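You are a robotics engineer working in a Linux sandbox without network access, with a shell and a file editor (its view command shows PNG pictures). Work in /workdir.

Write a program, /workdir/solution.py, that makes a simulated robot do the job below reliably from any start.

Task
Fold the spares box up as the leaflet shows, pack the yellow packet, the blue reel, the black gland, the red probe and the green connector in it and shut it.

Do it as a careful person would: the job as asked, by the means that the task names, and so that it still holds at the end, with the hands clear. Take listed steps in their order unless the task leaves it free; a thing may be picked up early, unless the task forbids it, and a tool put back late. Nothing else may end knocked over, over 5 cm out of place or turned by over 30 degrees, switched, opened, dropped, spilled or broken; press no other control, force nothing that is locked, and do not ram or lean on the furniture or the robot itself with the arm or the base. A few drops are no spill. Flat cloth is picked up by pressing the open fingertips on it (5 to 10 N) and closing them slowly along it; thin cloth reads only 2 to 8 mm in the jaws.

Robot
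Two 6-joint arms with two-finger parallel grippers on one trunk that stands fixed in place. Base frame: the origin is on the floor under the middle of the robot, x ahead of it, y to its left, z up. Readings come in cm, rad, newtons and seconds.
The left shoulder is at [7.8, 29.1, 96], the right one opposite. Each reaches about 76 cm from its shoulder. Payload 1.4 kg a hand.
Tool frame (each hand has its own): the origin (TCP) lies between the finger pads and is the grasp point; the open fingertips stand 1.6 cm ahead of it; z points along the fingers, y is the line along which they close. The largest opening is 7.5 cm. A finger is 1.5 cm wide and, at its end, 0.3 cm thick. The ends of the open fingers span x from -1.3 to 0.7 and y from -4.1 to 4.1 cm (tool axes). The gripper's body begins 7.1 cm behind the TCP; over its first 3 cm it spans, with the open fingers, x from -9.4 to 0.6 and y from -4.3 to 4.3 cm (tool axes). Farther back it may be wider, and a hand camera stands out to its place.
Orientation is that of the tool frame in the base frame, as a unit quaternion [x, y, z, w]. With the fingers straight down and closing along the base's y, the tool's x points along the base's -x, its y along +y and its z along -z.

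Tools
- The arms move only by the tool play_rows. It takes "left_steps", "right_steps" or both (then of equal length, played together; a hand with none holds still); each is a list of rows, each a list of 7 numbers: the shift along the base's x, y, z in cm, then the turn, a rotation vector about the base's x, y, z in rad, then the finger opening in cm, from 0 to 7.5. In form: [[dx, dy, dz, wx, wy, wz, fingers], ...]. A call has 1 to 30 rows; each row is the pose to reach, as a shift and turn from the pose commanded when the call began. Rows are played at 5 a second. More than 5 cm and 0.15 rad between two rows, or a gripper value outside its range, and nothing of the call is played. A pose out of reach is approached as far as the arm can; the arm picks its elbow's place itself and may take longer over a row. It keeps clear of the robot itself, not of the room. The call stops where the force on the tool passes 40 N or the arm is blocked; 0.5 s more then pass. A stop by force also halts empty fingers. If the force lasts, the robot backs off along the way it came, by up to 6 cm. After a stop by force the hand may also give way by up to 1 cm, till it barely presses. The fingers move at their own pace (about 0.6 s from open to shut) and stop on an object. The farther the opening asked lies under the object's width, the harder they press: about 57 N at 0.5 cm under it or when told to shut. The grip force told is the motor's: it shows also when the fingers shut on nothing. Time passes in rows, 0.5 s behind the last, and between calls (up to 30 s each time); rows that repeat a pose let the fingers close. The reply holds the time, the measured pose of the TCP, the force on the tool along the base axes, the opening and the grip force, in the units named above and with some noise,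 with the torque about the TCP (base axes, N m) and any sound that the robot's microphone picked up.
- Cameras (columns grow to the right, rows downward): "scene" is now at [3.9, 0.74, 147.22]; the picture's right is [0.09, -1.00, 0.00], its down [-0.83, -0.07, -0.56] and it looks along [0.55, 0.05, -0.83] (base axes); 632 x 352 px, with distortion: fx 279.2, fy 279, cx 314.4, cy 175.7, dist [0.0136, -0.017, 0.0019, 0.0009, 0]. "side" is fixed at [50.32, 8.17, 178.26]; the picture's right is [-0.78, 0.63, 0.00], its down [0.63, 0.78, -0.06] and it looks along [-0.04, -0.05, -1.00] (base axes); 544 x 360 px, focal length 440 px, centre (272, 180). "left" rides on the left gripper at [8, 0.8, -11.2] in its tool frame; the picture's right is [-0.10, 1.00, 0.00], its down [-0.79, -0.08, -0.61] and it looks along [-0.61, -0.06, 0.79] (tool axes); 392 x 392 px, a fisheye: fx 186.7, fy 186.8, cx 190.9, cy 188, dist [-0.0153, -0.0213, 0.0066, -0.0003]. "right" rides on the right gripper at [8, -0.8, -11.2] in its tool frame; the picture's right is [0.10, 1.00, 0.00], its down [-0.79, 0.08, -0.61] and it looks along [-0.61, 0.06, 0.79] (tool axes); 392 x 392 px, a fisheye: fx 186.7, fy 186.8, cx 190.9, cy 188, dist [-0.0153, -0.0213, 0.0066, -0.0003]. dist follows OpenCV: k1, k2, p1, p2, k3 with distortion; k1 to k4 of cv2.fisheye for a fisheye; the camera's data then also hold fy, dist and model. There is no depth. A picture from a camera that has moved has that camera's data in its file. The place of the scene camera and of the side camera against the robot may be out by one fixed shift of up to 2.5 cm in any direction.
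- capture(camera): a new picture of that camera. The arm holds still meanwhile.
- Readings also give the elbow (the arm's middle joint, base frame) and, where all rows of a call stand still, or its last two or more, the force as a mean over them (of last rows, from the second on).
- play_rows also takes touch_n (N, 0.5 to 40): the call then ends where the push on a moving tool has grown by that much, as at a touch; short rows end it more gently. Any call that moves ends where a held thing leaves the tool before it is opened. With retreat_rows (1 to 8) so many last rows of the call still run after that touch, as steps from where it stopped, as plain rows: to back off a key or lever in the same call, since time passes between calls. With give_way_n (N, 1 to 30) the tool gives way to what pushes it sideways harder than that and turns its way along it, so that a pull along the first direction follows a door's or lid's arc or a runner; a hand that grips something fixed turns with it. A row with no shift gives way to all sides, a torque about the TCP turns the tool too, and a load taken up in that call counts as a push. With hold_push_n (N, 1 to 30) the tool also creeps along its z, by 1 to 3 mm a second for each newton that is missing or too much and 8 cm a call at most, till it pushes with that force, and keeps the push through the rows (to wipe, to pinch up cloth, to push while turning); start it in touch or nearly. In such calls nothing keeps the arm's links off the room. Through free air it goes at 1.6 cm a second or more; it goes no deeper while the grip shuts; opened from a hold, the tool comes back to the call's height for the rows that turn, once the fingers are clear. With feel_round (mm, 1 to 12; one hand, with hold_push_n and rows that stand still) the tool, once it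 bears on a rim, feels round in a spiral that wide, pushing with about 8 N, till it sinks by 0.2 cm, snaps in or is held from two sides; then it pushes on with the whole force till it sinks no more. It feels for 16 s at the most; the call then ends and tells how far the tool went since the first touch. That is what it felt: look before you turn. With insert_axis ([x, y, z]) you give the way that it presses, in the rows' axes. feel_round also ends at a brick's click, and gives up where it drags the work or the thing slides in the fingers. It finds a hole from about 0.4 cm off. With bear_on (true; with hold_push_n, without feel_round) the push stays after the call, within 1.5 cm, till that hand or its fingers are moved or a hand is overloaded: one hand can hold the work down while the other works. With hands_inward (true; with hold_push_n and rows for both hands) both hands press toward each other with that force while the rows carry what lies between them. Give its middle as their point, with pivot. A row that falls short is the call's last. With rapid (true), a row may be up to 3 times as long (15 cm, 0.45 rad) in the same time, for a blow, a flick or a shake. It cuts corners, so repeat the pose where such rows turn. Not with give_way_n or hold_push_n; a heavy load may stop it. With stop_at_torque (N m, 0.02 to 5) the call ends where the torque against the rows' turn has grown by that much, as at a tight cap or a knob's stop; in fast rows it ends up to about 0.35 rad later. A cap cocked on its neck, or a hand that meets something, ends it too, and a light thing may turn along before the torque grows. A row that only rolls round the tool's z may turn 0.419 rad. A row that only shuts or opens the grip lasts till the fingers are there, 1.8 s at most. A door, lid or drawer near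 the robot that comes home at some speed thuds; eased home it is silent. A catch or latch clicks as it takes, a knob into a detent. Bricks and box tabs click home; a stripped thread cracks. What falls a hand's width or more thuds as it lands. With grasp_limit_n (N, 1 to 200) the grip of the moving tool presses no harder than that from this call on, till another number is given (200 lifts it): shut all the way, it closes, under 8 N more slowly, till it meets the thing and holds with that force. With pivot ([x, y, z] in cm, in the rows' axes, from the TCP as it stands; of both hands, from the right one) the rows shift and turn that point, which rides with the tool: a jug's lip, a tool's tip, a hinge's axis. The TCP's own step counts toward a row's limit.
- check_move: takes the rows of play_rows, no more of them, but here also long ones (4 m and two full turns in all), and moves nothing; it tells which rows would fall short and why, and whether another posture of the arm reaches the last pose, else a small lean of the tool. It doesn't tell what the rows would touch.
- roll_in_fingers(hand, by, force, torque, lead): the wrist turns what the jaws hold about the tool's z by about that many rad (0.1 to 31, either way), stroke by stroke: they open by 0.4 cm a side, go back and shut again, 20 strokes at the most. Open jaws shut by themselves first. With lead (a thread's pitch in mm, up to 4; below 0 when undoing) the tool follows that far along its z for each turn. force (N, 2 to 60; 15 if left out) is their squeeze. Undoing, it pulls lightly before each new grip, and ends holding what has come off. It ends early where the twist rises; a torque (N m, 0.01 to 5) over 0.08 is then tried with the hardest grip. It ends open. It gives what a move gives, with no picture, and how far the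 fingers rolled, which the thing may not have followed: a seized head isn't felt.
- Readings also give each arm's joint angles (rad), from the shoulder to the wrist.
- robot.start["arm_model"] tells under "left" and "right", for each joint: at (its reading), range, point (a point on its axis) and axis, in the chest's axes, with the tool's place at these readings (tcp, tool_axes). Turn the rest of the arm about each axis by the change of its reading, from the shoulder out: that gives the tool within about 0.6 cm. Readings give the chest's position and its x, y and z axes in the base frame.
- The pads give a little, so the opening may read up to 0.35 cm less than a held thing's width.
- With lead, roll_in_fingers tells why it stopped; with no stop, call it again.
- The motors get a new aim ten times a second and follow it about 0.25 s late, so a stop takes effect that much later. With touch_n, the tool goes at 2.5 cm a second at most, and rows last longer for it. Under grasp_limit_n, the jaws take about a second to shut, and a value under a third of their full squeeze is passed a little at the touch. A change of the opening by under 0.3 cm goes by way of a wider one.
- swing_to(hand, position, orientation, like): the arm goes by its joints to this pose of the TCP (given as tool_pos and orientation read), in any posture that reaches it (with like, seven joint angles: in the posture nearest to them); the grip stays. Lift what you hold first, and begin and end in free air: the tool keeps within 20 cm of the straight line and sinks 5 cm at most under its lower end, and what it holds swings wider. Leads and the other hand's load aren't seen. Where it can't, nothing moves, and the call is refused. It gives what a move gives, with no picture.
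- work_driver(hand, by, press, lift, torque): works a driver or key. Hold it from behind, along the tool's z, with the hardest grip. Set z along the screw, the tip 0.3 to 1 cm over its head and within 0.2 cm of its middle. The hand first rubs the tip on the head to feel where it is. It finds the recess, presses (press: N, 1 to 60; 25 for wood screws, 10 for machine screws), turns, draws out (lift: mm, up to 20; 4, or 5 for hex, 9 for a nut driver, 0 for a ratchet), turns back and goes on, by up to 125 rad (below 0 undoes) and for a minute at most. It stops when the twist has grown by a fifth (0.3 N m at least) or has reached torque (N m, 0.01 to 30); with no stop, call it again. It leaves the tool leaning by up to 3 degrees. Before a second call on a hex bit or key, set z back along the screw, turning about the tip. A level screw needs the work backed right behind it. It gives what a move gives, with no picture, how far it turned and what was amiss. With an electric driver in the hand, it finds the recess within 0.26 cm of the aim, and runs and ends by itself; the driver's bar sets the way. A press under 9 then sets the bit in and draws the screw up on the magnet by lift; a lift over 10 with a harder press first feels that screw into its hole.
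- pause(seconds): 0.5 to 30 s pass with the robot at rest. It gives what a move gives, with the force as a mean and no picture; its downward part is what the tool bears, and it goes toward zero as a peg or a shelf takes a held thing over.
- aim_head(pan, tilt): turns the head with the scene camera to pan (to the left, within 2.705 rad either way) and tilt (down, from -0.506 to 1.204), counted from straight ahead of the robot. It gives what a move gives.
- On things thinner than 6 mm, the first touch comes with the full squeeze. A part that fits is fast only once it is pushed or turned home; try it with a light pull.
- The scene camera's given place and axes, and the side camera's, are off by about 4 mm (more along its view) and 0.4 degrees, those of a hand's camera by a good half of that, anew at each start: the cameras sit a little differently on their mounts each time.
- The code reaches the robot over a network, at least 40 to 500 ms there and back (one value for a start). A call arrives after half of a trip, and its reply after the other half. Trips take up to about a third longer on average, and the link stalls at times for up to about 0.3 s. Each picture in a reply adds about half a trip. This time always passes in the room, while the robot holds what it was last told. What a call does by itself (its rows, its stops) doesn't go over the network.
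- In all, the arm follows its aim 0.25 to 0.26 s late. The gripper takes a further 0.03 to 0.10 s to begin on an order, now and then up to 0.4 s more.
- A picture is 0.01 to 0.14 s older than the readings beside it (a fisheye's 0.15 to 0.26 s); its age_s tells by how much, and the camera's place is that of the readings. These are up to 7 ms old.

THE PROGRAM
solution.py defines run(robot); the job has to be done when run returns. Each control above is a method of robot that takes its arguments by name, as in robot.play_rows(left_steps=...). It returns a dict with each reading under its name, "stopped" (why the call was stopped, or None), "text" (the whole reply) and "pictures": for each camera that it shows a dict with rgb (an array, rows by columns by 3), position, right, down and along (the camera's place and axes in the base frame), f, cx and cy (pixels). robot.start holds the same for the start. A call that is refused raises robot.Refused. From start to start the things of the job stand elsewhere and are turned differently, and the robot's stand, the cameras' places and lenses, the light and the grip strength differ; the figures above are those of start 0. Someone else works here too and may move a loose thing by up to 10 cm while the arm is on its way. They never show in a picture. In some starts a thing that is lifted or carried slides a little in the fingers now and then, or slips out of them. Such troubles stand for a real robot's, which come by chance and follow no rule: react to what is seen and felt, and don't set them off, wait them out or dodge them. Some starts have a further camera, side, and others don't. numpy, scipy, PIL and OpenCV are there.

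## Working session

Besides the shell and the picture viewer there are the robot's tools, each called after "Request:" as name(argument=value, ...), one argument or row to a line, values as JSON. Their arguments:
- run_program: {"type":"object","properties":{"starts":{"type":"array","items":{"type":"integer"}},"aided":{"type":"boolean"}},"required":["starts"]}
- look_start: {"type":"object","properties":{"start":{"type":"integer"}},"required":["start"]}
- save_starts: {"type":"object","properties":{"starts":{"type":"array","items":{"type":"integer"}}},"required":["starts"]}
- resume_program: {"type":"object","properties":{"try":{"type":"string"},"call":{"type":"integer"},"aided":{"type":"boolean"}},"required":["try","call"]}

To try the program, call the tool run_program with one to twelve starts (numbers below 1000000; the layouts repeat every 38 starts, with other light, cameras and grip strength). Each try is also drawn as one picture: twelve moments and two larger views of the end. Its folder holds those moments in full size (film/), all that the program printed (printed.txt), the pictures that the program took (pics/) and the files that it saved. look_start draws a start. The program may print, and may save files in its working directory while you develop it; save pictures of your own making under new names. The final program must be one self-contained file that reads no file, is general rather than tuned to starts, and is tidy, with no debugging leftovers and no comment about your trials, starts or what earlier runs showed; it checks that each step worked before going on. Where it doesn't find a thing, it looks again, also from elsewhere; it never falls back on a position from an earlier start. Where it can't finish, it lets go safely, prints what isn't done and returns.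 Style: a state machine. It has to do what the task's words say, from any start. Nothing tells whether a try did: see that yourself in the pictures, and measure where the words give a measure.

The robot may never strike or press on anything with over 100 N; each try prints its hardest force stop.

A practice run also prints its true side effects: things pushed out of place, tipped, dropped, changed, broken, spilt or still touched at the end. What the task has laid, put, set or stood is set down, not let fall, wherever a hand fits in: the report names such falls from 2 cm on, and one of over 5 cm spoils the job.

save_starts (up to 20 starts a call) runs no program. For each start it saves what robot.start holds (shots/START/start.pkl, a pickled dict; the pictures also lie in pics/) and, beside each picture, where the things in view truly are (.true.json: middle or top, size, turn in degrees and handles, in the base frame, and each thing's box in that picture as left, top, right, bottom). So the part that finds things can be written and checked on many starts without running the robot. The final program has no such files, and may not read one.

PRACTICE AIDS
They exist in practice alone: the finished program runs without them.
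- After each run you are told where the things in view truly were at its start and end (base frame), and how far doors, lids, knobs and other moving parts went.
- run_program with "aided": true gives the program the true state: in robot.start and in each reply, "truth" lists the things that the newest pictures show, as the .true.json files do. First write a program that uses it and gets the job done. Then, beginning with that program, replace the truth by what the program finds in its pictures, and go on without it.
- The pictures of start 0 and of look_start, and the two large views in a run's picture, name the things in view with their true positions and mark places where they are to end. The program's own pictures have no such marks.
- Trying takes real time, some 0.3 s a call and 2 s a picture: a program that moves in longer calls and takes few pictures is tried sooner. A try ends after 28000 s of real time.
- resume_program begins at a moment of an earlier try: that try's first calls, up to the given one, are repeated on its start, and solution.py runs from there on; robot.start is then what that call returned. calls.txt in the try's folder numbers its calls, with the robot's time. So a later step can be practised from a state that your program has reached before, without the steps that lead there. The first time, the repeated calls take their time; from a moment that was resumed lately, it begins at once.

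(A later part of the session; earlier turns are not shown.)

Request:
run_program(
  starts=[0,2,20,34,7,8,14,15,21,5],
  aided=true,
)

```text
start 0: the program ran to its end; ended at 680 s after 348 calls; force stops 2, the hardest at 40 N; side effects: none; picture: runs/060_start0/film.png
truly, at the start (base frame, cm): spares box middle [45.8, 1.1, 72.1], turned 172.0 degrees; yellow packet middle [36.3, 29.6, 73.0], turned 146.0 degrees; spares box inside top [45.8, 1.0, 72.3], turned 172.0 degrees; blue reel middle [48.0, 29.8, 72.9], turned -139.0 degrees; black gland middle [63.4, 19.1, 73.1], turned -82.0 degrees; red probe middle [74.2, -30.2, 73.0], turned -85.0 degrees; green connector middle [64.9, -28.4, 73.0], turned -136.0 degrees; spares box right front ear middle [35.7, 12.5, 72.1], turned to -0.0 degrees (shut 90.0, open 0.0); surge arrester socket middle [42.0, -58.5, 74.3], turned -83.0 degrees; spares box right side middle [34.2, 2.9, 72.1], turned to 0.0 degrees (shut 90.0, open 0.0); spares box wall top middle [47.7, 13.6, 72.1], turned to -0.0 degrees (shut 90.0, open 0.0); spares box inner wall middle [48.1, 16.4, 72.1], turned to -0.0 degrees (shut 90.0, open 0.0); spares box front wall middle [47.2, 10.7, 72.1], turned to -0.0 degrees (shut 90.0, open 0.0); black plug-in fuse middle [40.0, -66.0, 73.1], turned -86.0 degrees; spares box lid flap middle [41.7, -26.2, 72.1], turned to 0.0 degrees (shut 90.0, open 0.0); spares box right back ear middle [32.8, -6.7, 72.1], turned to 0.0 degrees (shut 90.0, open 0.0)
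truly, at the end (base frame, cm): spares box middle [7.9, 32.5, 8.8], turned 57.0 degrees; yellow packet middle [36.3, 29.6, 73.0], turned 146.0 degrees; blue reel middle [48.0, 29.8, 72.9], turned -139.0 degrees; black gland middle [63.4, 19.1, 73.1], turned -82.0 degrees; red probe middle [53.9, -35.7, 73.0], turned -96.0 degrees; green connector middle [50.8, -44.8, 73.0], turned 162.0 degrees; surge arrester socket middle [42.0, -58.5, 74.3], turned -83.0 degrees; black plug-in fuse middle [40.0, -66.0, 73.1], turned -86.0 degrees; red plug-in fuse middle [40.0, -72.0, 73.1], turned -98.0 degrees; black fuse holder middle [55.0, -60.5, 75.1], turned -94.0 degrees
truly, parts that move: spares box right front ear turns from 90 (shut) to 0 (open) degrees: -0 at the start, -1.3 to 172 on the way, 86.7 at the end; spares box right side turns from 90 (shut) to 0 (open) degrees: 0 at the start, 0 to 130.4 on the way, 87.3 at the end; spares box wall top turns from 90 (shut) to 0 (open) degrees: -0 at the start, -0.1 to 80.3 on the way, 46.5 at the end; spares box inner wall turns from 90 (shut) to 0 (open) degrees: -0 at the start, -1.2 to 73.9 on the way, 69.3 at the end; spares box front wall turns from 90 (shut) to 0 (open) degrees: -0 at the start, -0.2 to 90.9 on the way, 63.1 at the end; spares box lid flap turns from 90 (shut) to 0 (open) degrees: 0 at the start, 0 to 0.2 on the way, 0.2 at the end; spares box right back ear turns from 90 (shut) to 0 (open) degrees: 0 at the start, -0.1 to 172 on the way, 91.1 at the end; spares box right lid wing turns from 90 (shut) to 0 (open) degrees: 0 at the start, 0 to 0.2 on the way, 0.2 at the end

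start 2: the program ran to its end; ended at 2088 s after 887 calls; force stops 0; side effects: none; picture: runs/060_start2/film.png
truly, at the start (base frame, cm): spares box middle [32.4, -1.7, 72.1], turned 174.0 degrees; yellow packet middle [46.2, 28.9, 73.0], turned -27.0 degrees; spares box inside top [32.4, -1.9, 72.3], turned 174.0 degrees; blue reel middle [53.8, 11.5, 72.9], turned -170.0 degrees; black gland middle [29.8, 33.9, 73.1], turned 108.0 degrees; red probe middle [55.3, -26.8, 73.0], turned -86.0 degrees; green connector middle [48.9, -15.2, 73.0], turned 36.0 degrees; spares box inner wall middle [33.9, 13.7, 72.1], turned to -0.0 degrees (shut 90.0, open 0.0); spares box wall top middle [33.6, 10.8, 72.1], turned to -0.0 degrees (shut 90.0, open 0.0); spares box front wall middle [33.4, 8.0, 72.1], turned to -0.0 degrees (shut 90.0, open 0.0); spares box left front ear middle [45.0, 6.8, 72.1], turned to -0.0 degrees (shut 90.0, open 0.0); surge arrester socket middle [32.0, -58.5, 74.3], turned -83.0 degrees; spares box right front ear middle [21.7, 9.1, 72.1], turned to -0.0 degrees (shut 90.0, open 0.0); spares box lid flap middle [29.7, -29.3, 72.1], turned to 0.0 degrees (shut 90.0, open 0.0); spares box left side middle [44.1, -2.9, 72.1], turned to -0.0 degrees (shut 90.0, open 0.0); black plug-in fuse middle [30.0, -66.0, 73.1], turned -86.0 degrees
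truly, at the end (base frame, cm): spares box middle [40.8, 8.3, 72.1], turned -178.0 degrees; yellow packet middle [44.2, 11.8, 73.3], turned -2.0 degrees; spares box inside top [40.8, 8.1, 72.3], turned -178.0 degrees; blue reel middle [44.0, 7.5, 73.2], turned 112.0 degrees; black gland middle [38.3, 3.7, 73.4], turned 22.0 degrees; red probe middle [37.3, 11.5, 73.3], turned -85.0 degrees; green connector middle [37.2, 8.3, 73.3], turned -1.0 degrees; surge arrester socket middle [32.0, -58.5, 74.3], turned -83.0 degrees; black plug-in fuse middle [30.0, -66.0, 73.1], turned -86.0 degrees; black fuse holder middle [45.0, -60.5, 75.1], turned -94.0 degrees; spares box wall top middle [40.6, 15.1, 77.3], turned to 80.6 degrees (shut 90.0, open 0.0); red fuse holder middle [45.0, -66.5, 75.1], turned -85.0 degrees; spares box right front ear middle [34.3, 14.9, 74.8], turned to 89.9 degrees (shut 90.0, open 0.0); red plug-in fuse middle [30.0, -72.0, 73.1], turned -98.0 degrees; spares box front wall middle [40.6, 15.5, 74.7], turned to 89.5 degrees (shut 90.0, open 0.0); spares box lid flap middle [40.9, 6.8, 87.0], turned to 78.8 degrees (shut 90.0, open 0.0)
truly, parts that move: spares box inner wall turns from 90 (shut) to 0 (open) degrees: -0 at the start, -1.3 to 110.2 on the way, 98.5 at the end; spares box wall top turns from 90 (shut) to 0 (open) degrees: -0 at the start, -0.2 to 81.1 on the way, 80.6 at the end; spares box front wall turns from 90 (shut) to 0 (open) degrees: -0 at the start, -0.2 to 90.5 on the way, 89.5 at the end; spares box left front ear turns from 90 (shut) to 0 (open) degrees: -0 at the start, -18.1 to 172 on the way, 89.9 at the end; spares box right front ear turns from 90 (shut) to 0 (open) degrees: -0 at the start, -8 to 170.3 on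 the way, 89.9 at the end; spares box lid flap turns from 90 (shut) to 0 (open) degrees: 0 at the start, 0 to 157.5 on the way, 78.8 at the end; spares box left side turns from 90 (shut) to 0 (open) degrees: -0 at the start, -0 to 144.4 on the way, 88.7 at the end; spares box lid turns from 90 (shut) to 0 (open) degrees: -0 at the start, -0.3 to 106.2 on the way, 66.9 at the end

start 20: the program ran to its end; ended at 1813 s after 777 calls; force stops 0; side effects: none; picture: runs/060_start20/film.png
truly, at the start (base frame, cm): spares box middle [45.8, -5.1, 72.1], turned 177.0 degrees; yellow packet middle [66.1, 14.8, 73.0], turned -94.0 degrees; spares box inside top [45.8, -5.3, 72.3], turned 177.0 degrees; blue reel middle [38.8, 20.2, 72.9], turned -172.0 degrees; black gland middle [31.5, 15.6, 73.1], turned 74.0 degrees; red probe middle [32.6, -38.9, 73.0], turned 98.0 degrees; green connector middle [40.8, -43.1, 73.0], turned -74.0 degrees; spares box right front ear middle [34.6, 5.2, 72.1], turned to -0.0 degrees (shut 90.0, open 0.0); spares box right lid wing middle [34.3, -23.8, 72.1], turned to 0.0 degrees (shut 90.0, open 0.0); spares box right back ear middle [33.6, -14.2, 72.1], turned to 0.0 degrees (shut 90.0, open 0.0); spares box right side middle [34.1, -4.5, 72.1], turned to 0.0 degrees (shut 90.0, open 0.0); spares box wall top middle [46.4, 7.5, 72.1], turned to -0.0 degrees (shut 90.0, open 0.0); spares box front wall middle [46.2, 4.6, 72.1], turned to -0.0 degrees (shut 90.0, open 0.0); spares box inner wall middle [46.5, 10.4, 72.1], turned to -0.0 degrees (shut 90.0, open 0.0); spares box lid middle [44.9, -24.0, 72.1], turned to -0.0 degrees (shut 90.0, open 0.0); spares box back wall middle [45.3, -14.8, 72.1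], turned to -0.0 degrees (shut 90.0, open 0.0)
truly, at the end (base frame, cm): spares box middle [38.4, -0.7, 72.1], turned -180.0 degrees; yellow packet middle [41.9, 2.0, 73.3], turned 1.0 degrees; blue reel middle [41.8, -3.7, 73.2], turned 86.0 degrees; black gland middle [34.9, -4.1, 73.4], turned -90.0 degrees; red probe middle [34.6, 2.4, 73.3], turned 91.0 degrees; green connector middle [35.0, -0.7, 73.3], turned 0.0 degrees; spares box wall top middle [38.4, 6.1, 77.3], turned to 80.2 degrees (shut 90.0, open 0.0); spares box front wall middle [38.4, 6.4, 74.7], turned to 89.5 degrees (shut 90.0, open 0.0); spares box inner wall middle [38.4, 5.7, 74.9], turned to 98.9 degrees (shut 90.0, open 0.0); spares box lid flap middle [38.4, 5.3, 75.1], turned to 87.1 degrees (shut 90.0, open 0.0); spares box left front ear middle [44.7, 6.1, 74.7], turned to 89.6 degrees (shut 90.0, open 0.0); spares box lid middle [38.4, -1.4, 77.2], turned to 92.6 degrees (shut 90.0, open 0.0); spares box right back ear middle [32.2, -7.6, 74.7], turned to 90.2 degrees (shut 90.0, open 0.0); spares box right lid wing middle [30.1, -1.2, 75.3], turned to 99.9 degrees (shut 90.0, open 0.0); spares box back wall middle [38.5, -8.0, 74.7], turned to 87.6 degrees (shut 90.0, open 0.0); spares box right side middle [29.3, -0.8, 74.7], turned to 89.7 degrees (shut 90.0, open 0.0)
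truly, parts that move: spares box right front ear turns from 90 (shut) to 0 (open) degrees: -0 at the start, -1.2 to 170.5 on the way, 89.6 at the end; spares box right lid wing turns from 90 (shut) to 0 (open) degrees: 0 at the start, 0 to 168.5 on the way, 99.9 at the end; spares box right back ear turns from 90 (shut) to 0 (open) degrees: 0 at the start, 0 to 169.9 on the way, 90.2 at the end; spares box right side turns from 90 (shut) to 0 (open) degrees: 0 at the start, 0 to 129.9 on the way, 89.7 at the end; spares box wall top turns from 90 (shut) to 0 (open) degrees: -0 at the start, -0.1 to 80.9 on the way, 80.2 at the end; spares box front wall turns from 90 (shut) to 0 (open) degrees: -0 at the start, -0.2 to 91.1 on the way, 89.5 at the end; spares box inner wall turns from 90 (shut) to 0 (open) degrees: -0 at the start, -1.3 to 115.1 on the way, 98.9 at the end; spares box lid turns from 90 (shut) to 0 (open) degrees: -0 at the start, -0.2 to 94.4 on the way, 92.6 at the end

start 34: the program ran to its end; ended at 1677 s after 798 calls; force stops 5, the hardest at 41 N; side effects: none; picture: runs/060_start34/film.png
truly, at the start (base frame, cm): spares box middle [39.2, 4.3, 72.1], turned 157.0 degrees; yellow packet middle [27.7, 38.1, 73.0], turned -69.0 degrees; spares box inside top [39.1, 4.2, 72.3], turned 157.0 degrees; blue reel middle [43.3, 30.8, 72.9], turned 96.0 degrees; black gland middle [21.2, 25.6, 73.1], turned 100.0 degrees; red probe middle [54.9, -21.6, 73.0], turned 104.0 degrees; green connector middle [40.7, -34.6, 73.0], turned 44.0 degrees; spares box inner wall middle [45.2, 18.6, 72.1], turned to -0.0 degrees (shut 90.0, open 0.0); spares box wall top middle [44.1, 15.9, 72.1], turned to -0.0 degrees (shut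 90.0, open 0.0); spares box right front ear middle [32.2, 17.8, 72.1], turned to -0.0 degrees (shut 90.0, open 0.0); surge arrester socket middle [27.0, -53.5, 74.3], turned -83.0 degrees; spares box front wall middle [42.9, 13.3, 72.1], turned to -0.0 degrees (shut 90.0, open 0.0); black fuse holder middle [40.0, -55.5, 75.1], turned -94.0 degrees; spares box right side middle [28.4, 8.8, 72.1], turned to 0.0 degrees (shut 90.0, open 0.0); black plug-in fuse middle [25.0, -61.0, 73.1], turned -86.0 degrees; spares box left front ear middle [53.7, 8.8, 72.1], turned to -0.0 degrees (shut 90.0, open 0.0)
truly, at the end (base frame, cm): spares box middle [33.9, 22.7, 73.4], turned 107.0 degrees; yellow packet middle [27.7, 38.1, 73.0], turned -69.0 degrees; spares box inside top [33.8, 22.7, 73.6], turned 107.0 degrees; blue reel middle [43.4, 30.8, 72.9], turned 95.0 degrees; black gland middle [20.7, 25.6, 73.2], turned 103.0 degrees; red probe middle [54.1, -30.6, 73.0], turned 89.0 degrees; green connector middle [41.2, -38.2, 73.0], turned -13.0 degrees; spares box right side middle [31.3, 31.7, 77.2], turned to 76.8 degrees (shut 90.0, open 0.0); spares box right back ear middle [25.4, 26.9, 77.6], turned to 86.4 degrees (shut 90.0, open 0.0); surge arrester socket middle [27.0, -53.5, 74.3], turned -83.0 degrees; spares box right front ear middle [38.8, 31.0, 77.3], turned to 86.6 degrees (shut 90.0, open 0.0); black fuse holder middle [40.0, -55.5, 75.1], turned -94.0 degrees; black plug-in fuse middle [25.0, -61.0, 73.1], turned -86.0 degrees; spares box inner wall middle [41.9, 24.5, 78.8], turned to 62.8 degrees (shut 90.0, open 0.0); spares box right lid wing middle [12.5, 27.2, 75.1], turned to -0.3 degrees (shut 90.0, open 0.0); red fuse holder middle [40.0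, -61.5, 75.1], turned -85.0 degrees
truly, parts that move: spares box inner wall turns from 90 (shut) to 0 (open) degrees: -0 at the start, -1.3 to 111 on the way, 62.8 at the end; spares box wall top turns from 90 (shut) to 0 (open) degrees: -0 at the start, -0.1 to 88.2 on the way, 45.7 at the end; spares box right front ear turns from 90 (shut) to 0 (open) degrees: -0 at the start, -0.9 to 172 on the way, 86.6 at the end; spares box front wall turns from 90 (shut) to 0 (open) degrees: -0 at the start, -0.2 to 90.7 on the way, 49.8 at the end; spares box right side turns from 90 (shut) to 0 (open) degrees: 0 at the start, 0 to 130.7 on the way, 76.8 at the end; spares box left front ear turns from 90 (shut) to 0 (open) degrees: -0 at the start, -8.7 to 172 on the way, 88.4 at the end; spares box lid flap turns from 90 (shut) to 0 (open) degrees: 0 at the start, 0 to 0.2 on the way, 0.2 at the end; spares box left lid wing turns from 90 (shut) to 0 (open) degrees: 0 at the start, 0 to 0.3 on the way, 0.2 at the end

start 7: the program ran to its end; ended at 1891 s after 769 calls; force stops 3, the hardest at 40 N; side effects: none; picture: runs/060_start7/film.png
truly, at the start (base frame, cm): spares box middle [38.3, -11.1, 72.1], turned -170.0 degrees; yellow packet middle [68.2, 8.4, 73.0], turned -80.0 degrees; spares box inside top [38.4, -11.3, 72.3], turned -170.0 degrees; blue reel middle [54.6, 14.9, 72.9], turned -136.0 degrees; black gland middle [35.8, 20.6, 73.1], turned 72.0 degrees; red probe middle [28.6, -44.2, 73.0], turned 71.0 degrees; green connector middle [22.9, -24.7, 73.0], turned -74.0 degrees; spares box right back ear middle [28.5, -22.7, 72.1], turned to 0.0 degrees (shut 90.0, open 0.0); spares box right lid wing middle [31.2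, -31.9, 72.1], turned to 0.0 degrees (shut 90.0, open 0.0); spares box back wall middle [40.0, -20.7, 72.1], turned to -0.0 degrees (shut 90.0, open 0.0); spares box right side middle [26.8, -13.1, 72.1], turned to 0.0 degrees (shut 90.0, open 0.0); spares box lid middle [41.6, -29.8, 72.1], turned to -0.0 degrees (shut 90.0, open 0.0); spares box lid flap middle [43.1, -38.4, 72.1], turned to 0.0 degrees (shut 90.0, open 0.0); spares box left back ear middle [51.5, -18.6, 72.1], turned to 0.0 degrees (shut 90.0, open 0.0); spares box right front ear middle [25.1, -3.5, 72.1], turned to -0.0 degrees (shut 90.0, open 0.0); spares box left lid wing middle [52.1, -28.2, 72.1], turned to 0.0 degrees (shut 90.0, open 0.0)
truly, at the end (base frame, cm): spares box middle [38.1, 4.4, 72.1], turned -171.0 degrees; yellow packet middle [54.6, 24.7, 73.0], turned -6.0 degrees; spares box inside top [38.1, 4.2, 72.3], turned -171.0 degrees; blue reel middle [26.1, 26.5, 72.9], turned -75.0 degrees; black gland middle [36.4, 26.0, 73.1], turned 77.0 degrees; red probe middle [40.5, 14.1, 73.3], turned -88.0 degrees; green connector middle [22.9, -24.7, 73.0], turned -74.0 degrees; surge arrester socket middle [32.0, -68.5, 74.3], turned -83.0 degrees; spares box inner wall middle [35.8, 19.6, 72.2], turned to -0.4 degrees (shut 90.0, open 0.0); spares box lid flap middle [42.3, -23.0, 72.2], turned to 0.1 degrees (shut 90.0, open 0.0); spares box right lid wing middle [30.5, -16.3, 72.2], turned to 0.2 degrees (shut 90.0, open 0.0); spares box wall top middle [36.2, 16.8, 72.2], turned to 0.7 degrees (shut 90.0, open 0.0); black fuse holder middle [45.0, -70.5, 75.1], turned -94.0 degrees; spares box right front ear middle [25.1, 12.2, 72.2], turned to 0.1 degrees (shut 90.0,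 open 0.0); spares box front wall middle [36.6, 14.0, 72.1], turned to -0.0 degrees (shut 90.0, open 0.0); black plug-in fuse middle [30.0, -76.0, 73.1], turned -86.0 degrees
truly, parts that move: spares box right back ear turns from 90 (shut) to 0 (open) degrees: 0 at the start, 0 to 0.1 on the way, 0.1 at the end; spares box right lid wing turns from 90 (shut) to 0 (open) degrees: 0 at the start, 0 to 0.2 on the way, 0.2 at the end; spares box back wall turns from 90 (shut) to 0 (open) degrees: -0 at the start, -0.1 to -0 on the way, -0.1 at the end; spares box right side turns from 90 (shut) to 0 (open) degrees: 0 at the start, 0 to 0.1 on the way, 0.1 at the end; spares box lid turns from 90 (shut) to 0 (open) degrees: -0 at the start, -0 to -0 on the way, -0 at the end; spares box lid flap turns from 90 (shut) to 0 (open) degrees: 0 at the start, 0 to 0.1 on the way, 0.1 at the end; spares box left back ear turns from 90 (shut) to 0 (open) degrees: 0 at the start, 0 to 0 on the way, 0 at the end; spares box right front ear turns from 90 (shut) to 0 (open) degrees: -0 at the start, -0 to 0.1 on the way, 0.1 at the end

start 8: the program ran to its end; ended at 1733 s after 865 calls; force stops 0; side effects: none; picture: runs/060_start8/film.png
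truly, at the start (base frame, cm): spares box middle [41.7, 4.4, 72.1], turned -180.0 degrees; yellow packet middle [47.1, 36.9, 73.0], turned 84.0 degrees; spares box inside top [41.8, 4.2, 72.3], turned -180.0 degrees; blue reel middle [33.4, 33.0, 72.9], turned -68.0 degrees; black gland middle [50.4, 28.5, 73.1], turned -135.0 degrees; red probe middle [30.3, -30.6, 73.0], turned -96.0 degrees; green connector middle [41.1, -34.4, 73.0], turned 18.0 degrees; spares box right front ear middle [30.0, 14.1, 72.1], turned to -0.0 degrees (shut 90.0, open 0.0); spares box right side middle [30.0, 4.3, 72.1], turned to 0.0 degrees (shut 90.0, open 0.0); spares box right back ear middle [30.1, -5.4, 72.1], turned to 0.0 degrees (shut 90.0, open 0.0); spares box front wall middle [41.7, 14.1, 72.1], turned to -0.0 degrees (shut 90.0, open 0.0); spares box wall top middle [41.7, 17.0, 72.1], turned to -0.0 degrees (shut 90.0, open 0.0); spares box inner wall middle [41.7, 19.8, 72.1], turned to -0.0 degrees (shut 90.0, open 0.0); spares box right lid wing middle [31.2, -14.9, 72.1], turned to 0.0 degrees (shut 90.0, open 0.0); spares box back wall middle [41.8, -5.3, 72.1], turned to -0.0 degrees (shut 90.0, open 0.0); spares box lid middle [41.9, -14.5, 72.1], turned to -0.0 degrees (shut 90.0, open 0.0)
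truly, at the end (base frame, cm): spares box middle [36.5, 19.1, 72.1], turned 175.0 degrees; yellow packet middle [40.6, 22.0, 73.3], turned -10.0 degrees; spares box inside top [36.5, 18.9, 72.3], turned 175.0 degrees; blue reel middle [39.5, 17.9, 73.2], turned -143.0 degrees; black gland middle [32.9, 17.6, 73.4], turned -111.0 degrees; red probe middle [33.1, 22.5, 73.3], turned -92.0 degrees; green connector middle [32.7, 19.9, 73.3], turned -16.0 degrees; surge arrester socket middle [32.0, -53.5, 74.3], turned -83.0 degrees; spares box wall top middle [37.1, 25.9, 77.3], turned to 79.5 degrees (shut 90.0, open 0.0); spares box right front ear middle [30.9, 26.4, 74.7], turned to 89.6 degrees (shut 90.0, open 0.0); black plug-in fuse middle [30.0, -61.0, 73.1], turned -86.0 degrees; spares box front wall middle [37.1, 26.2, 74.7], turned to 89.5 degrees (shut 90.0, open 0.0); spares box inner wall middle [37.0, 25.5, 74.9], turned to 99.6 degrees (shut 90.0, open 0.0); black fuse holder middle [45.0, -55.5, 75.1], turned -94.0 degrees; spares box right side middle [27.4, 19.8, 74.7], turned to 91.0 degrees (shut 90.0, open 0.0); spares box left front ear middle [43.2, 25.4, 74.7], turned to 89.6 degrees (shut 90.0, open 0.0)
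truly, parts that move: spares box right front ear turns from 90 (shut) to 0 (open) degrees: -0 at the start, -12.5 to 170.5 on the way, 89.6 at the end; spares box right side turns from 90 (shut) to 0 (open) degrees: 0 at the start, 0 to 142.2 on the way, 91 at the end; spares box right back ear turns from 90 (shut) to 0 (open) degrees: 0 at the start, -12.7 to 172 on the way, 98.1 at the end; spares box front wall turns from 90 (shut) to 0 (open) degrees: -0 at the start, -0.2 to 90.5 on the way, 89.5 at the end; spares box wall top turns from 90 (shut) to 0 (open) degrees: -0 at the start, -0.2 to 80.6 on the way, 79.5 at the end; spares box inner wall turns from 90 (shut) to 0 (open) degrees: -0 at the start, -1.1 to 114.1 on the way, 99.6 at the end; spares box right lid wing turns from 90 (shut) to 0 (open) degrees: 0 at the start, 0 to 169.6 on the way, 101.1 at the end; spares box back wall turns from 90 (shut) to 0 (open) degrees: -0 at the start, -0.5 to 90.5 on the way, 17.1 at the end

start 14: the program ran to its end; ended at 1967 s after 901 calls; force stops 1, the hardest at 40 N; side effects: none; picture: runs/060_start14/film.png
truly, at the start (base frame, cm): spares box middle [45.1, 1.4, 72.1], turned 150.0 degrees; yellow packet middle [38.1, 34.6, 73.0], turned 33.0 degrees; spares box inside top [45.0, 1.3, 72.3], turned 150.0 degrees; blue reel middle [62.4, 20.0, 72.9], turned 6.0 degrees; black gland middle [53.9, 32.3, 73.1], turned -126.0 degrees; red probe middle [50.7, -39.0, 73.0], turned -110.0 degrees; green connector middle [65.4, -8.7, 73.0], turned 115.0 degrees; surge arrester socket middle [42.0, -58.5, 74.3], turned -83.0 degrees; spares box lid flap middle [31.1, -22.5, 72.1], turned to 0.0 degrees (shut 90.0, open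 0.0); black plug-in fuse middle [40.0, -66.0, 73.1], turned -86.0 degrees; spares box left lid wing middle [44.6, -20.5, 72.1], turned to 0.0 degrees (shut 90.0, open 0.0); red plug-in fuse middle [40.0, -72.0, 73.1], turned -98.0 degrees; black fuse holder middle [55.0, -60.5, 75.1], turned -94.0 degrees; spares box lid middle [35.5, -14.9, 72.1], turned to -0.0 degrees (shut 90.0, open 0.0); red fuse holder middle [55.0, -66.5, 75.1], turned -85.0 degrees; spares box right lid wing middle [26.2, -9.8, 72.1], turned to 0.0 degrees (shut 90.0, open 0.0)
truly, at the end (base frame, cm): spares box middle [41.2, 4.9, 72.1], turned 179.0 degrees; yellow packet middle [44.6, 8.9, 73.3], turned 2.0 degrees; spares box inside top [41.2, 4.7, 72.3], turned 179.0 degrees; blue reel middle [44.9, 4.5, 73.2], turned -58.0 degrees; black gland middle [37.5, 3.2, 73.4], turned -112.0 degrees; red probe middle [37.3, 8.1, 73.3], turned -89.0 degrees; green connector middle [37.8, 5.6, 73.3], turned -8.0 degrees; surge arrester socket middle [42.0, -58.5, 74.3], turned -83.0 degrees; black plug-in fuse middle [40.0, -66.0, 73.1], turned -86.0 degrees; spares box right front ear middle [35.0, 11.8, 74.7], turned to 89.6 degrees (shut 90.0, open 0.0); red plug-in fuse middle [40.0, -72.0, 73.1], turned -98.0 degrees; spares box wall top middle [41.2, 11.7, 77.3], turned to 89.0 degrees (shut 90.0, open 0.0); black fuse holder middle [55.0, -60.5, 75.1], turned -94.0 degrees
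truly, parts that move: spares box lid flap turns from 90 (shut) to 0 (open) degrees: 0 at the start, 0 to 130.2 on the way, 69 at the end; spares box left lid wing turns from 90 (shut) to 0 (open) degrees: 0 at the start, 0 to 169.9 on the way, 109.9 at the end; spares box lid turns from 90 (shut) to 0 (open) degrees: -0 at the start, -0.3 to 108.4 on the way, 67.6 at the end; spares box right lid wing turns from 90 (shut) to 0 (open) degrees: 0 at the start, 0 to 172 on the way, 103.8 at the end; spares box right front ear turns from 90 (shut) to 0 (open) degrees: -0 at the start, -5.9 to 170.4 on the way, 89.6 at the end; spares box left side turns from 90 (shut) to 0 (open) degrees: -0 at the start, -0 to 143.6 on the way, 89.2 at the end; spares box left back ear turns from 90 (shut) to 0 (open) degrees: 0 at the start, -16.4 to 172 on the way, 162.4 at the end; spares box left front ear turns from 90 (shut) to 0 (open) degrees: -0 at the start, -16 to 172 on the way, 89.6 at the end

start 15: the program ran to its end; ended at 1131 s after 579 calls; force stops 5, the hardest at 43 N; side effects: none; picture: runs/060_start15/film.png
truly, at the start (base frame, cm): spares box middle [46.5, -10.3, 72.1], turned -29.0 degrees; yellow packet middle [43.2, 19.6, 73.0], turned -161.0 degrees; spares box inside top [46.6, -10.1, 72.3], turned -29.0 degrees; blue reel middle [34.8, 20.6, 72.9], turned -84.0 degrees; black gland middle [47.7, 27.8, 73.1], turned -148.0 degrees; red probe middle [44.7, -52.2, 73.0], turned -106.0 degrees; green connector middle [51.1, -33.5, 73.0], turned 73.0 degrees; spares box left front ear middle [31.6, -13.1, 72.1], turned to -0.0 degrees (shut 90.0, open 0.0); spares box left back ear middle [41.0, 3.9, 72.1], turned to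 0.0 degrees (shut 90.0, open 0.0); spares box left side middle [36.3, -4.6, 72.1], turned to 0.0 degrees (shut 90.0, open 0.0); spares box inner wall middle [39.0, -23.8, 72.1], turned to -0.0 degrees (shut 90.0, open 0.0); spares box wall top middle [40.4, -21.3, 72.1], turned to -0.0 degrees (shut 90.0, open 0.0); spares box front wall middle [41.8, -18.8, 72.1], turned to -0.0 degrees (shut 90.0, open 0.0); spares box left lid wing middle [46.6, 11.7, 72.1], turned to 0.0 degrees (shut 90.0, open 0.0); spares box back wall middle [51.2, -1.8, 72.1], turned to -0.0 degrees (shut 90.0, open 0.0); spares box right front ear middle [52.0, -24.5, 72.1], turned to -0.0 degrees (shut 90.0, open 0.0)
truly, at the end (base frame, cm): spares box middle [39.6, -0.1, 72.1], turned -1.0 degrees; yellow packet middle [57.6, 28.6, 73.0], turned 178.0 degrees; spares box inside top [39.6, 0.0, 72.3], turned -1.0 degrees; blue reel middle [28.9, 33.2, 72.9], turned -42.0 degrees; black gland middle [34.5, -31.2, 73.1], turned 87.0 degrees; red probe middle [44.7, -52.2, 73.0], turned -106.0 degrees; green connector middle [51.1, -33.5, 73.0], turned 73.0 degrees; surge arrester socket middle [37.0, -63.5, 74.3], turned -83.0 degrees; spares box lid flap middle [40.3, 27.5, 72.2], turned to 0.1 degrees (shut 90.0, open 0.0); spares box left lid wing middle [29.5, 19.4, 72.2], turned to 0.3 degrees (shut 90.0, open 0.0); black plug-in fuse middle [35.0, -71.0, 73.1], turned -86.0 degrees; spares box lid middle [40.1, 18.8, 72.2], turned to 0.0 degrees (shut 90.0, open 0.0); black fuse holder middle [50.0, -65.5, 75.1], turned -94.0 degrees; spares box wall top middle [39.3, -10.3, 76.6], turned to 37.7 degrees (shut 90.0, open 0.0)
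truly, parts that move: spares box left front ear turns from 90 (shut) to 0 (open) degrees: -0 at the start, -1 to 171.2 on the way, 90.4 at the end; spares box left back ear turns from 90 (shut) to 0 (open) degrees: 0 at the start, 0 to 171.4 on the way, 88.2 at the end; spares box left side turns from 90 (shut) to 0 (open) degrees: 0 at the start, 0 to 127.9 on the way, 74.6 at the end; spares box inner wall turns from 90 (shut) to 0 (open) degrees: -0 at the start, -0.8 to 116.8 on the way, 62.2 at the end; spares box wall top turns from 90 (shut) to 0 (open) degrees: -0 at the start, -0.1 to 68.9 on the way, 37.7 at the end; spares box front wall turns from 90 (shut) to 0 (open) degrees: -0 at the start, -0.3 to 94.6 on the way, 54.3 at the end; spares box left lid wing turns from 90 (shut) to 0 (open) degrees: 0 at the start, 0 to 0.4 on the way, 0.3 at the end; spares box back wall turns from 90 (shut) to 0 (open) degrees: -0 at the start, -1 to 3 on the way, -0 at the end

start 21: the program ran to its end; ended at 2137 s after 1104 calls; force stops 0; side effects: none; picture: runs/060_start21/film.png
truly, at the start (base frame, cm): spares box middle [40.3, -6.9, 72.1], turned -175.0 degrees; yellow packet middle [36.9, 17.1, 73.0], turned -144.0 degrees; spares box inside top [40.3, -7.0, 72.3], turned -175.0 degrees; blue reel middle [33.9, 25.4, 72.9], turned 83.0 degrees; black gland middle [29.0, 16.1, 73.1], turned 81.0 degrees; red probe middle [66.3, -35.1, 73.0], turned 118.0 degrees; green connector middle [27.7, -26.6, 73.0], turned 107.0 degrees; spares box right back ear middle [29.5, -17.6, 72.1], turned to 0.0 degrees (shut 90.0, open 0.0); spares box right lid wing middle [31.5, -27.0, 72.1], turned to 0.0 degrees (shut 90.0, open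 0.0); spares box back wall middle [41.2, -16.6, 72.1], turned to -0.0 degrees (shut 90.0, open 0.0); spares box lid middle [42.0, -25.7, 72.1], turned to -0.0 degrees (shut 90.0, open 0.0); spares box right side middle [28.6, -8.0, 72.1], turned to 0.0 degrees (shut 90.0, open 0.0); spares box lid flap middle [42.9, -34.4, 72.1], turned to 0.0 degrees (shut 90.0, open 0.0); spares box right front ear middle [27.7, 1.8, 72.1], turned to -0.0 degrees (shut 90.0, open 0.0); spares box left lid wing middle [52.7, -25.0, 72.1], turned to 0.0 degrees (shut 90.0, open 0.0); spares box left back ear middle [52.8, -15.4, 72.1], turned to 0.0 degrees (shut 90.0, open 0.0)
truly, at the end (base frame, cm): spares box middle [39.4, 2.9, 72.1], turned 173.0 degrees; yellow packet middle [43.3, 5.8, 73.3], turned 165.0 degrees; spares box inside top [39.4, 2.8, 72.3], turned 173.0 degrees; blue reel middle [42.4, 1.6, 73.2], turned 64.0 degrees; black gland middle [35.8, 1.3, 73.4], turned -126.0 degrees; red probe middle [36.1, 6.7, 73.3], turned 83.0 degrees; green connector middle [35.9, 3.9, 73.3], turned -10.0 degrees; surge arrester socket middle [37.0, -68.5, 74.3], turned -83.0 degrees; spares box right front ear middle [34.1, 10.5, 74.8], turned to 89.9 degrees (shut 90.0, open 0.0)
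truly, parts that move: spares box right back ear turns from 90 (shut) to 0 (open) degrees: 0 at the start, -0.1 to 172 on the way, 172 at the end; spares box right lid wing turns from 90 (shut) to 0 (open) degrees: 0 at the start, 0 to 172 on the way, 103.5 at the end; spares box back wall turns from 90 (shut) to 0 (open) degrees: -0 at the start, -0.6 to 90.5 on the way, 76.8 at the end; spares box lid turns from 90 (shut) to 0 (open) degrees: -0 at the start, -0.2 to 100.1 on the way, 62.3 at the end; spares box right side turns from 90 (shut) to 0 (open) degrees: 0 at the start, 0 to 133.5 on the way, 88.5 at the end; spares box lid flap turns from 90 (shut) to 0 (open) degrees: 0 at the start, 0 to 113.1 on the way, 32.5 at the end; spares box right front ear turns from 90 (shut) to 0 (open) degrees: -0 at the start, -1.3 to 170.9 on the way, 89.9 at the end; spares box left lid wing turns from 90 (shut) to 0 (open) degrees: 0 at the start, 0 to 172 on the way, 109.1 at the end

start 5: the program ran to its end; ended at 738 s after 365 calls; force stops 0; side effects: none; picture: runs/060_start5/film.png
truly, at the start (base frame, cm): spares box middle [50.6, 13.8, 72.1], turned -163.0 degrees; yellow packet middle [39.4, 38.5, 73.0], turned 49.0 degrees; spares box inside top [50.6, 13.7, 72.3], turned -163.0 degrees; blue reel middle [62.8, 36.3, 72.9], turned 166.0 degrees; black gland middle [49.1, 39.6, 73.1], turned 152.0 degrees; red probe middle [69.8, -17.1, 73.0], turned -120.0 degrees; green connector middle [63.1, -26.0, 73.0], turned 92.0 degrees; surge arrester socket middle [42.0, -48.5, 74.3], turned -83.0 degrees; black plug-in fuse middle [40.0, -56.0, 73.1], turned -86.0 degrees; black fuse holder middle [55.0, -50.5, 75.1], turned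 -94.0 degrees; spares box right front ear middle [36.5, 19.7, 72.1], turned to -0.0 degrees (shut 90.0, open 0.0); red plug-in fuse middle [40.0, -62.0, 73.1], turned -98.0 degrees; red fuse holder middle [55.0, -56.5, 75.1], turned -85.0 degrees; spares box inner wall middle [46.1, 28.6, 72.1], turned to -0.0 degrees (shut 90.0, open 0.0); spares box wall top middle [46.9, 25.9, 72.1], turned to -0.0 degrees (shut 90.0, open 0.0); spares box front wall middle [47.7, 23.1, 72.1], turned to -0.0 degrees (shut 90.0, open 0.0)
truly, at the end (base frame, cm): spares box middle [39.6, 4.2, 72.2], turned -170.0 degrees; yellow packet middle [39.4, 38.5, 73.0], turned 49.0 degrees; spares box inside top [39.7, 4.1, 72.3], turned -170.0 degrees; blue reel middle [62.8, 36.3, 72.9], turned 166.0 degrees; black gland middle [49.1, 39.6, 73.1], turned 152.0 degrees; red probe middle [56.7, -33.1, 73.0], turned -93.0 degrees; green connector middle [52.7, -41.9, 73.0], turned 76.0 degrees; surge arrester socket middle [42.0, -48.5, 74.3], turned -83.0 degrees; black plug-in fuse middle [40.0, -56.0, 73.1], turned -86.0 degrees; red plug-in fuse middle [40.0, -62.0, 73.1], turned -98.0 degrees; spares box inner wall middle [36.9, 19.4, 72.9], turned to 5.3 degrees (shut 90.0, open 0.0); black fuse holder middle [55.0, -50.5, 75.1], turned -94.0 degrees; spares box lid flap middle [44.5, -23.0, 72.2], turned to 0.2 degrees (shut 90.0, open 0.0); spares box wall top middle [37.4, 16.6, 72.2], turned to 9.3 degrees (shut 90.0, open 0.0); red fuse holder middle [55.0, -56.5, 75.1], turned -85.0 degrees; spares box right lid wing middle [32.5, -16.6, 72.2], turned to 0.2 degrees (shut 90.0, open 0.0)
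truly, parts that move: spares box right front ear turns from 90 (shut) to 0 (open) degrees: -0 at the start, -0.8 to -0 on the way, -0.8 at the end; spares box inner wall turns from 90 (shut) to 0 (open) degrees: -0 at the start, -1.5 to 22.8 on the way, 5.3 at the end; spares box wall top turns from 90 (shut) to 0 (open) degrees: -0 at the start, -0.1 to 28.2 on the way, 9.3 at the end; spares box front wall turns from 90 (shut) to 0 (open) degrees: -0 at the start, -0.2 to 0.5 on the way, 0 at the end; spares box right side turns from 90 (shut) to 0 (open) degrees: 0 at the start, 0 to 125.8 on the way, 68 at the end; spares box back wall turns from 90 (shut) to 0 (open) degrees: -0 at the start, -0.7 to 0.1 on the way, 0 at the end; spares box right back ear turns from 90 (shut) to 0 (open) degrees: 0 at the start, 0 to 0.2 on the way, 0.2 at the end; spares box left front ear turns from 90 (shut) to 0 (open) degrees: -0 at the start, -6 to 0.2 on the way, -0.9 at the end
```

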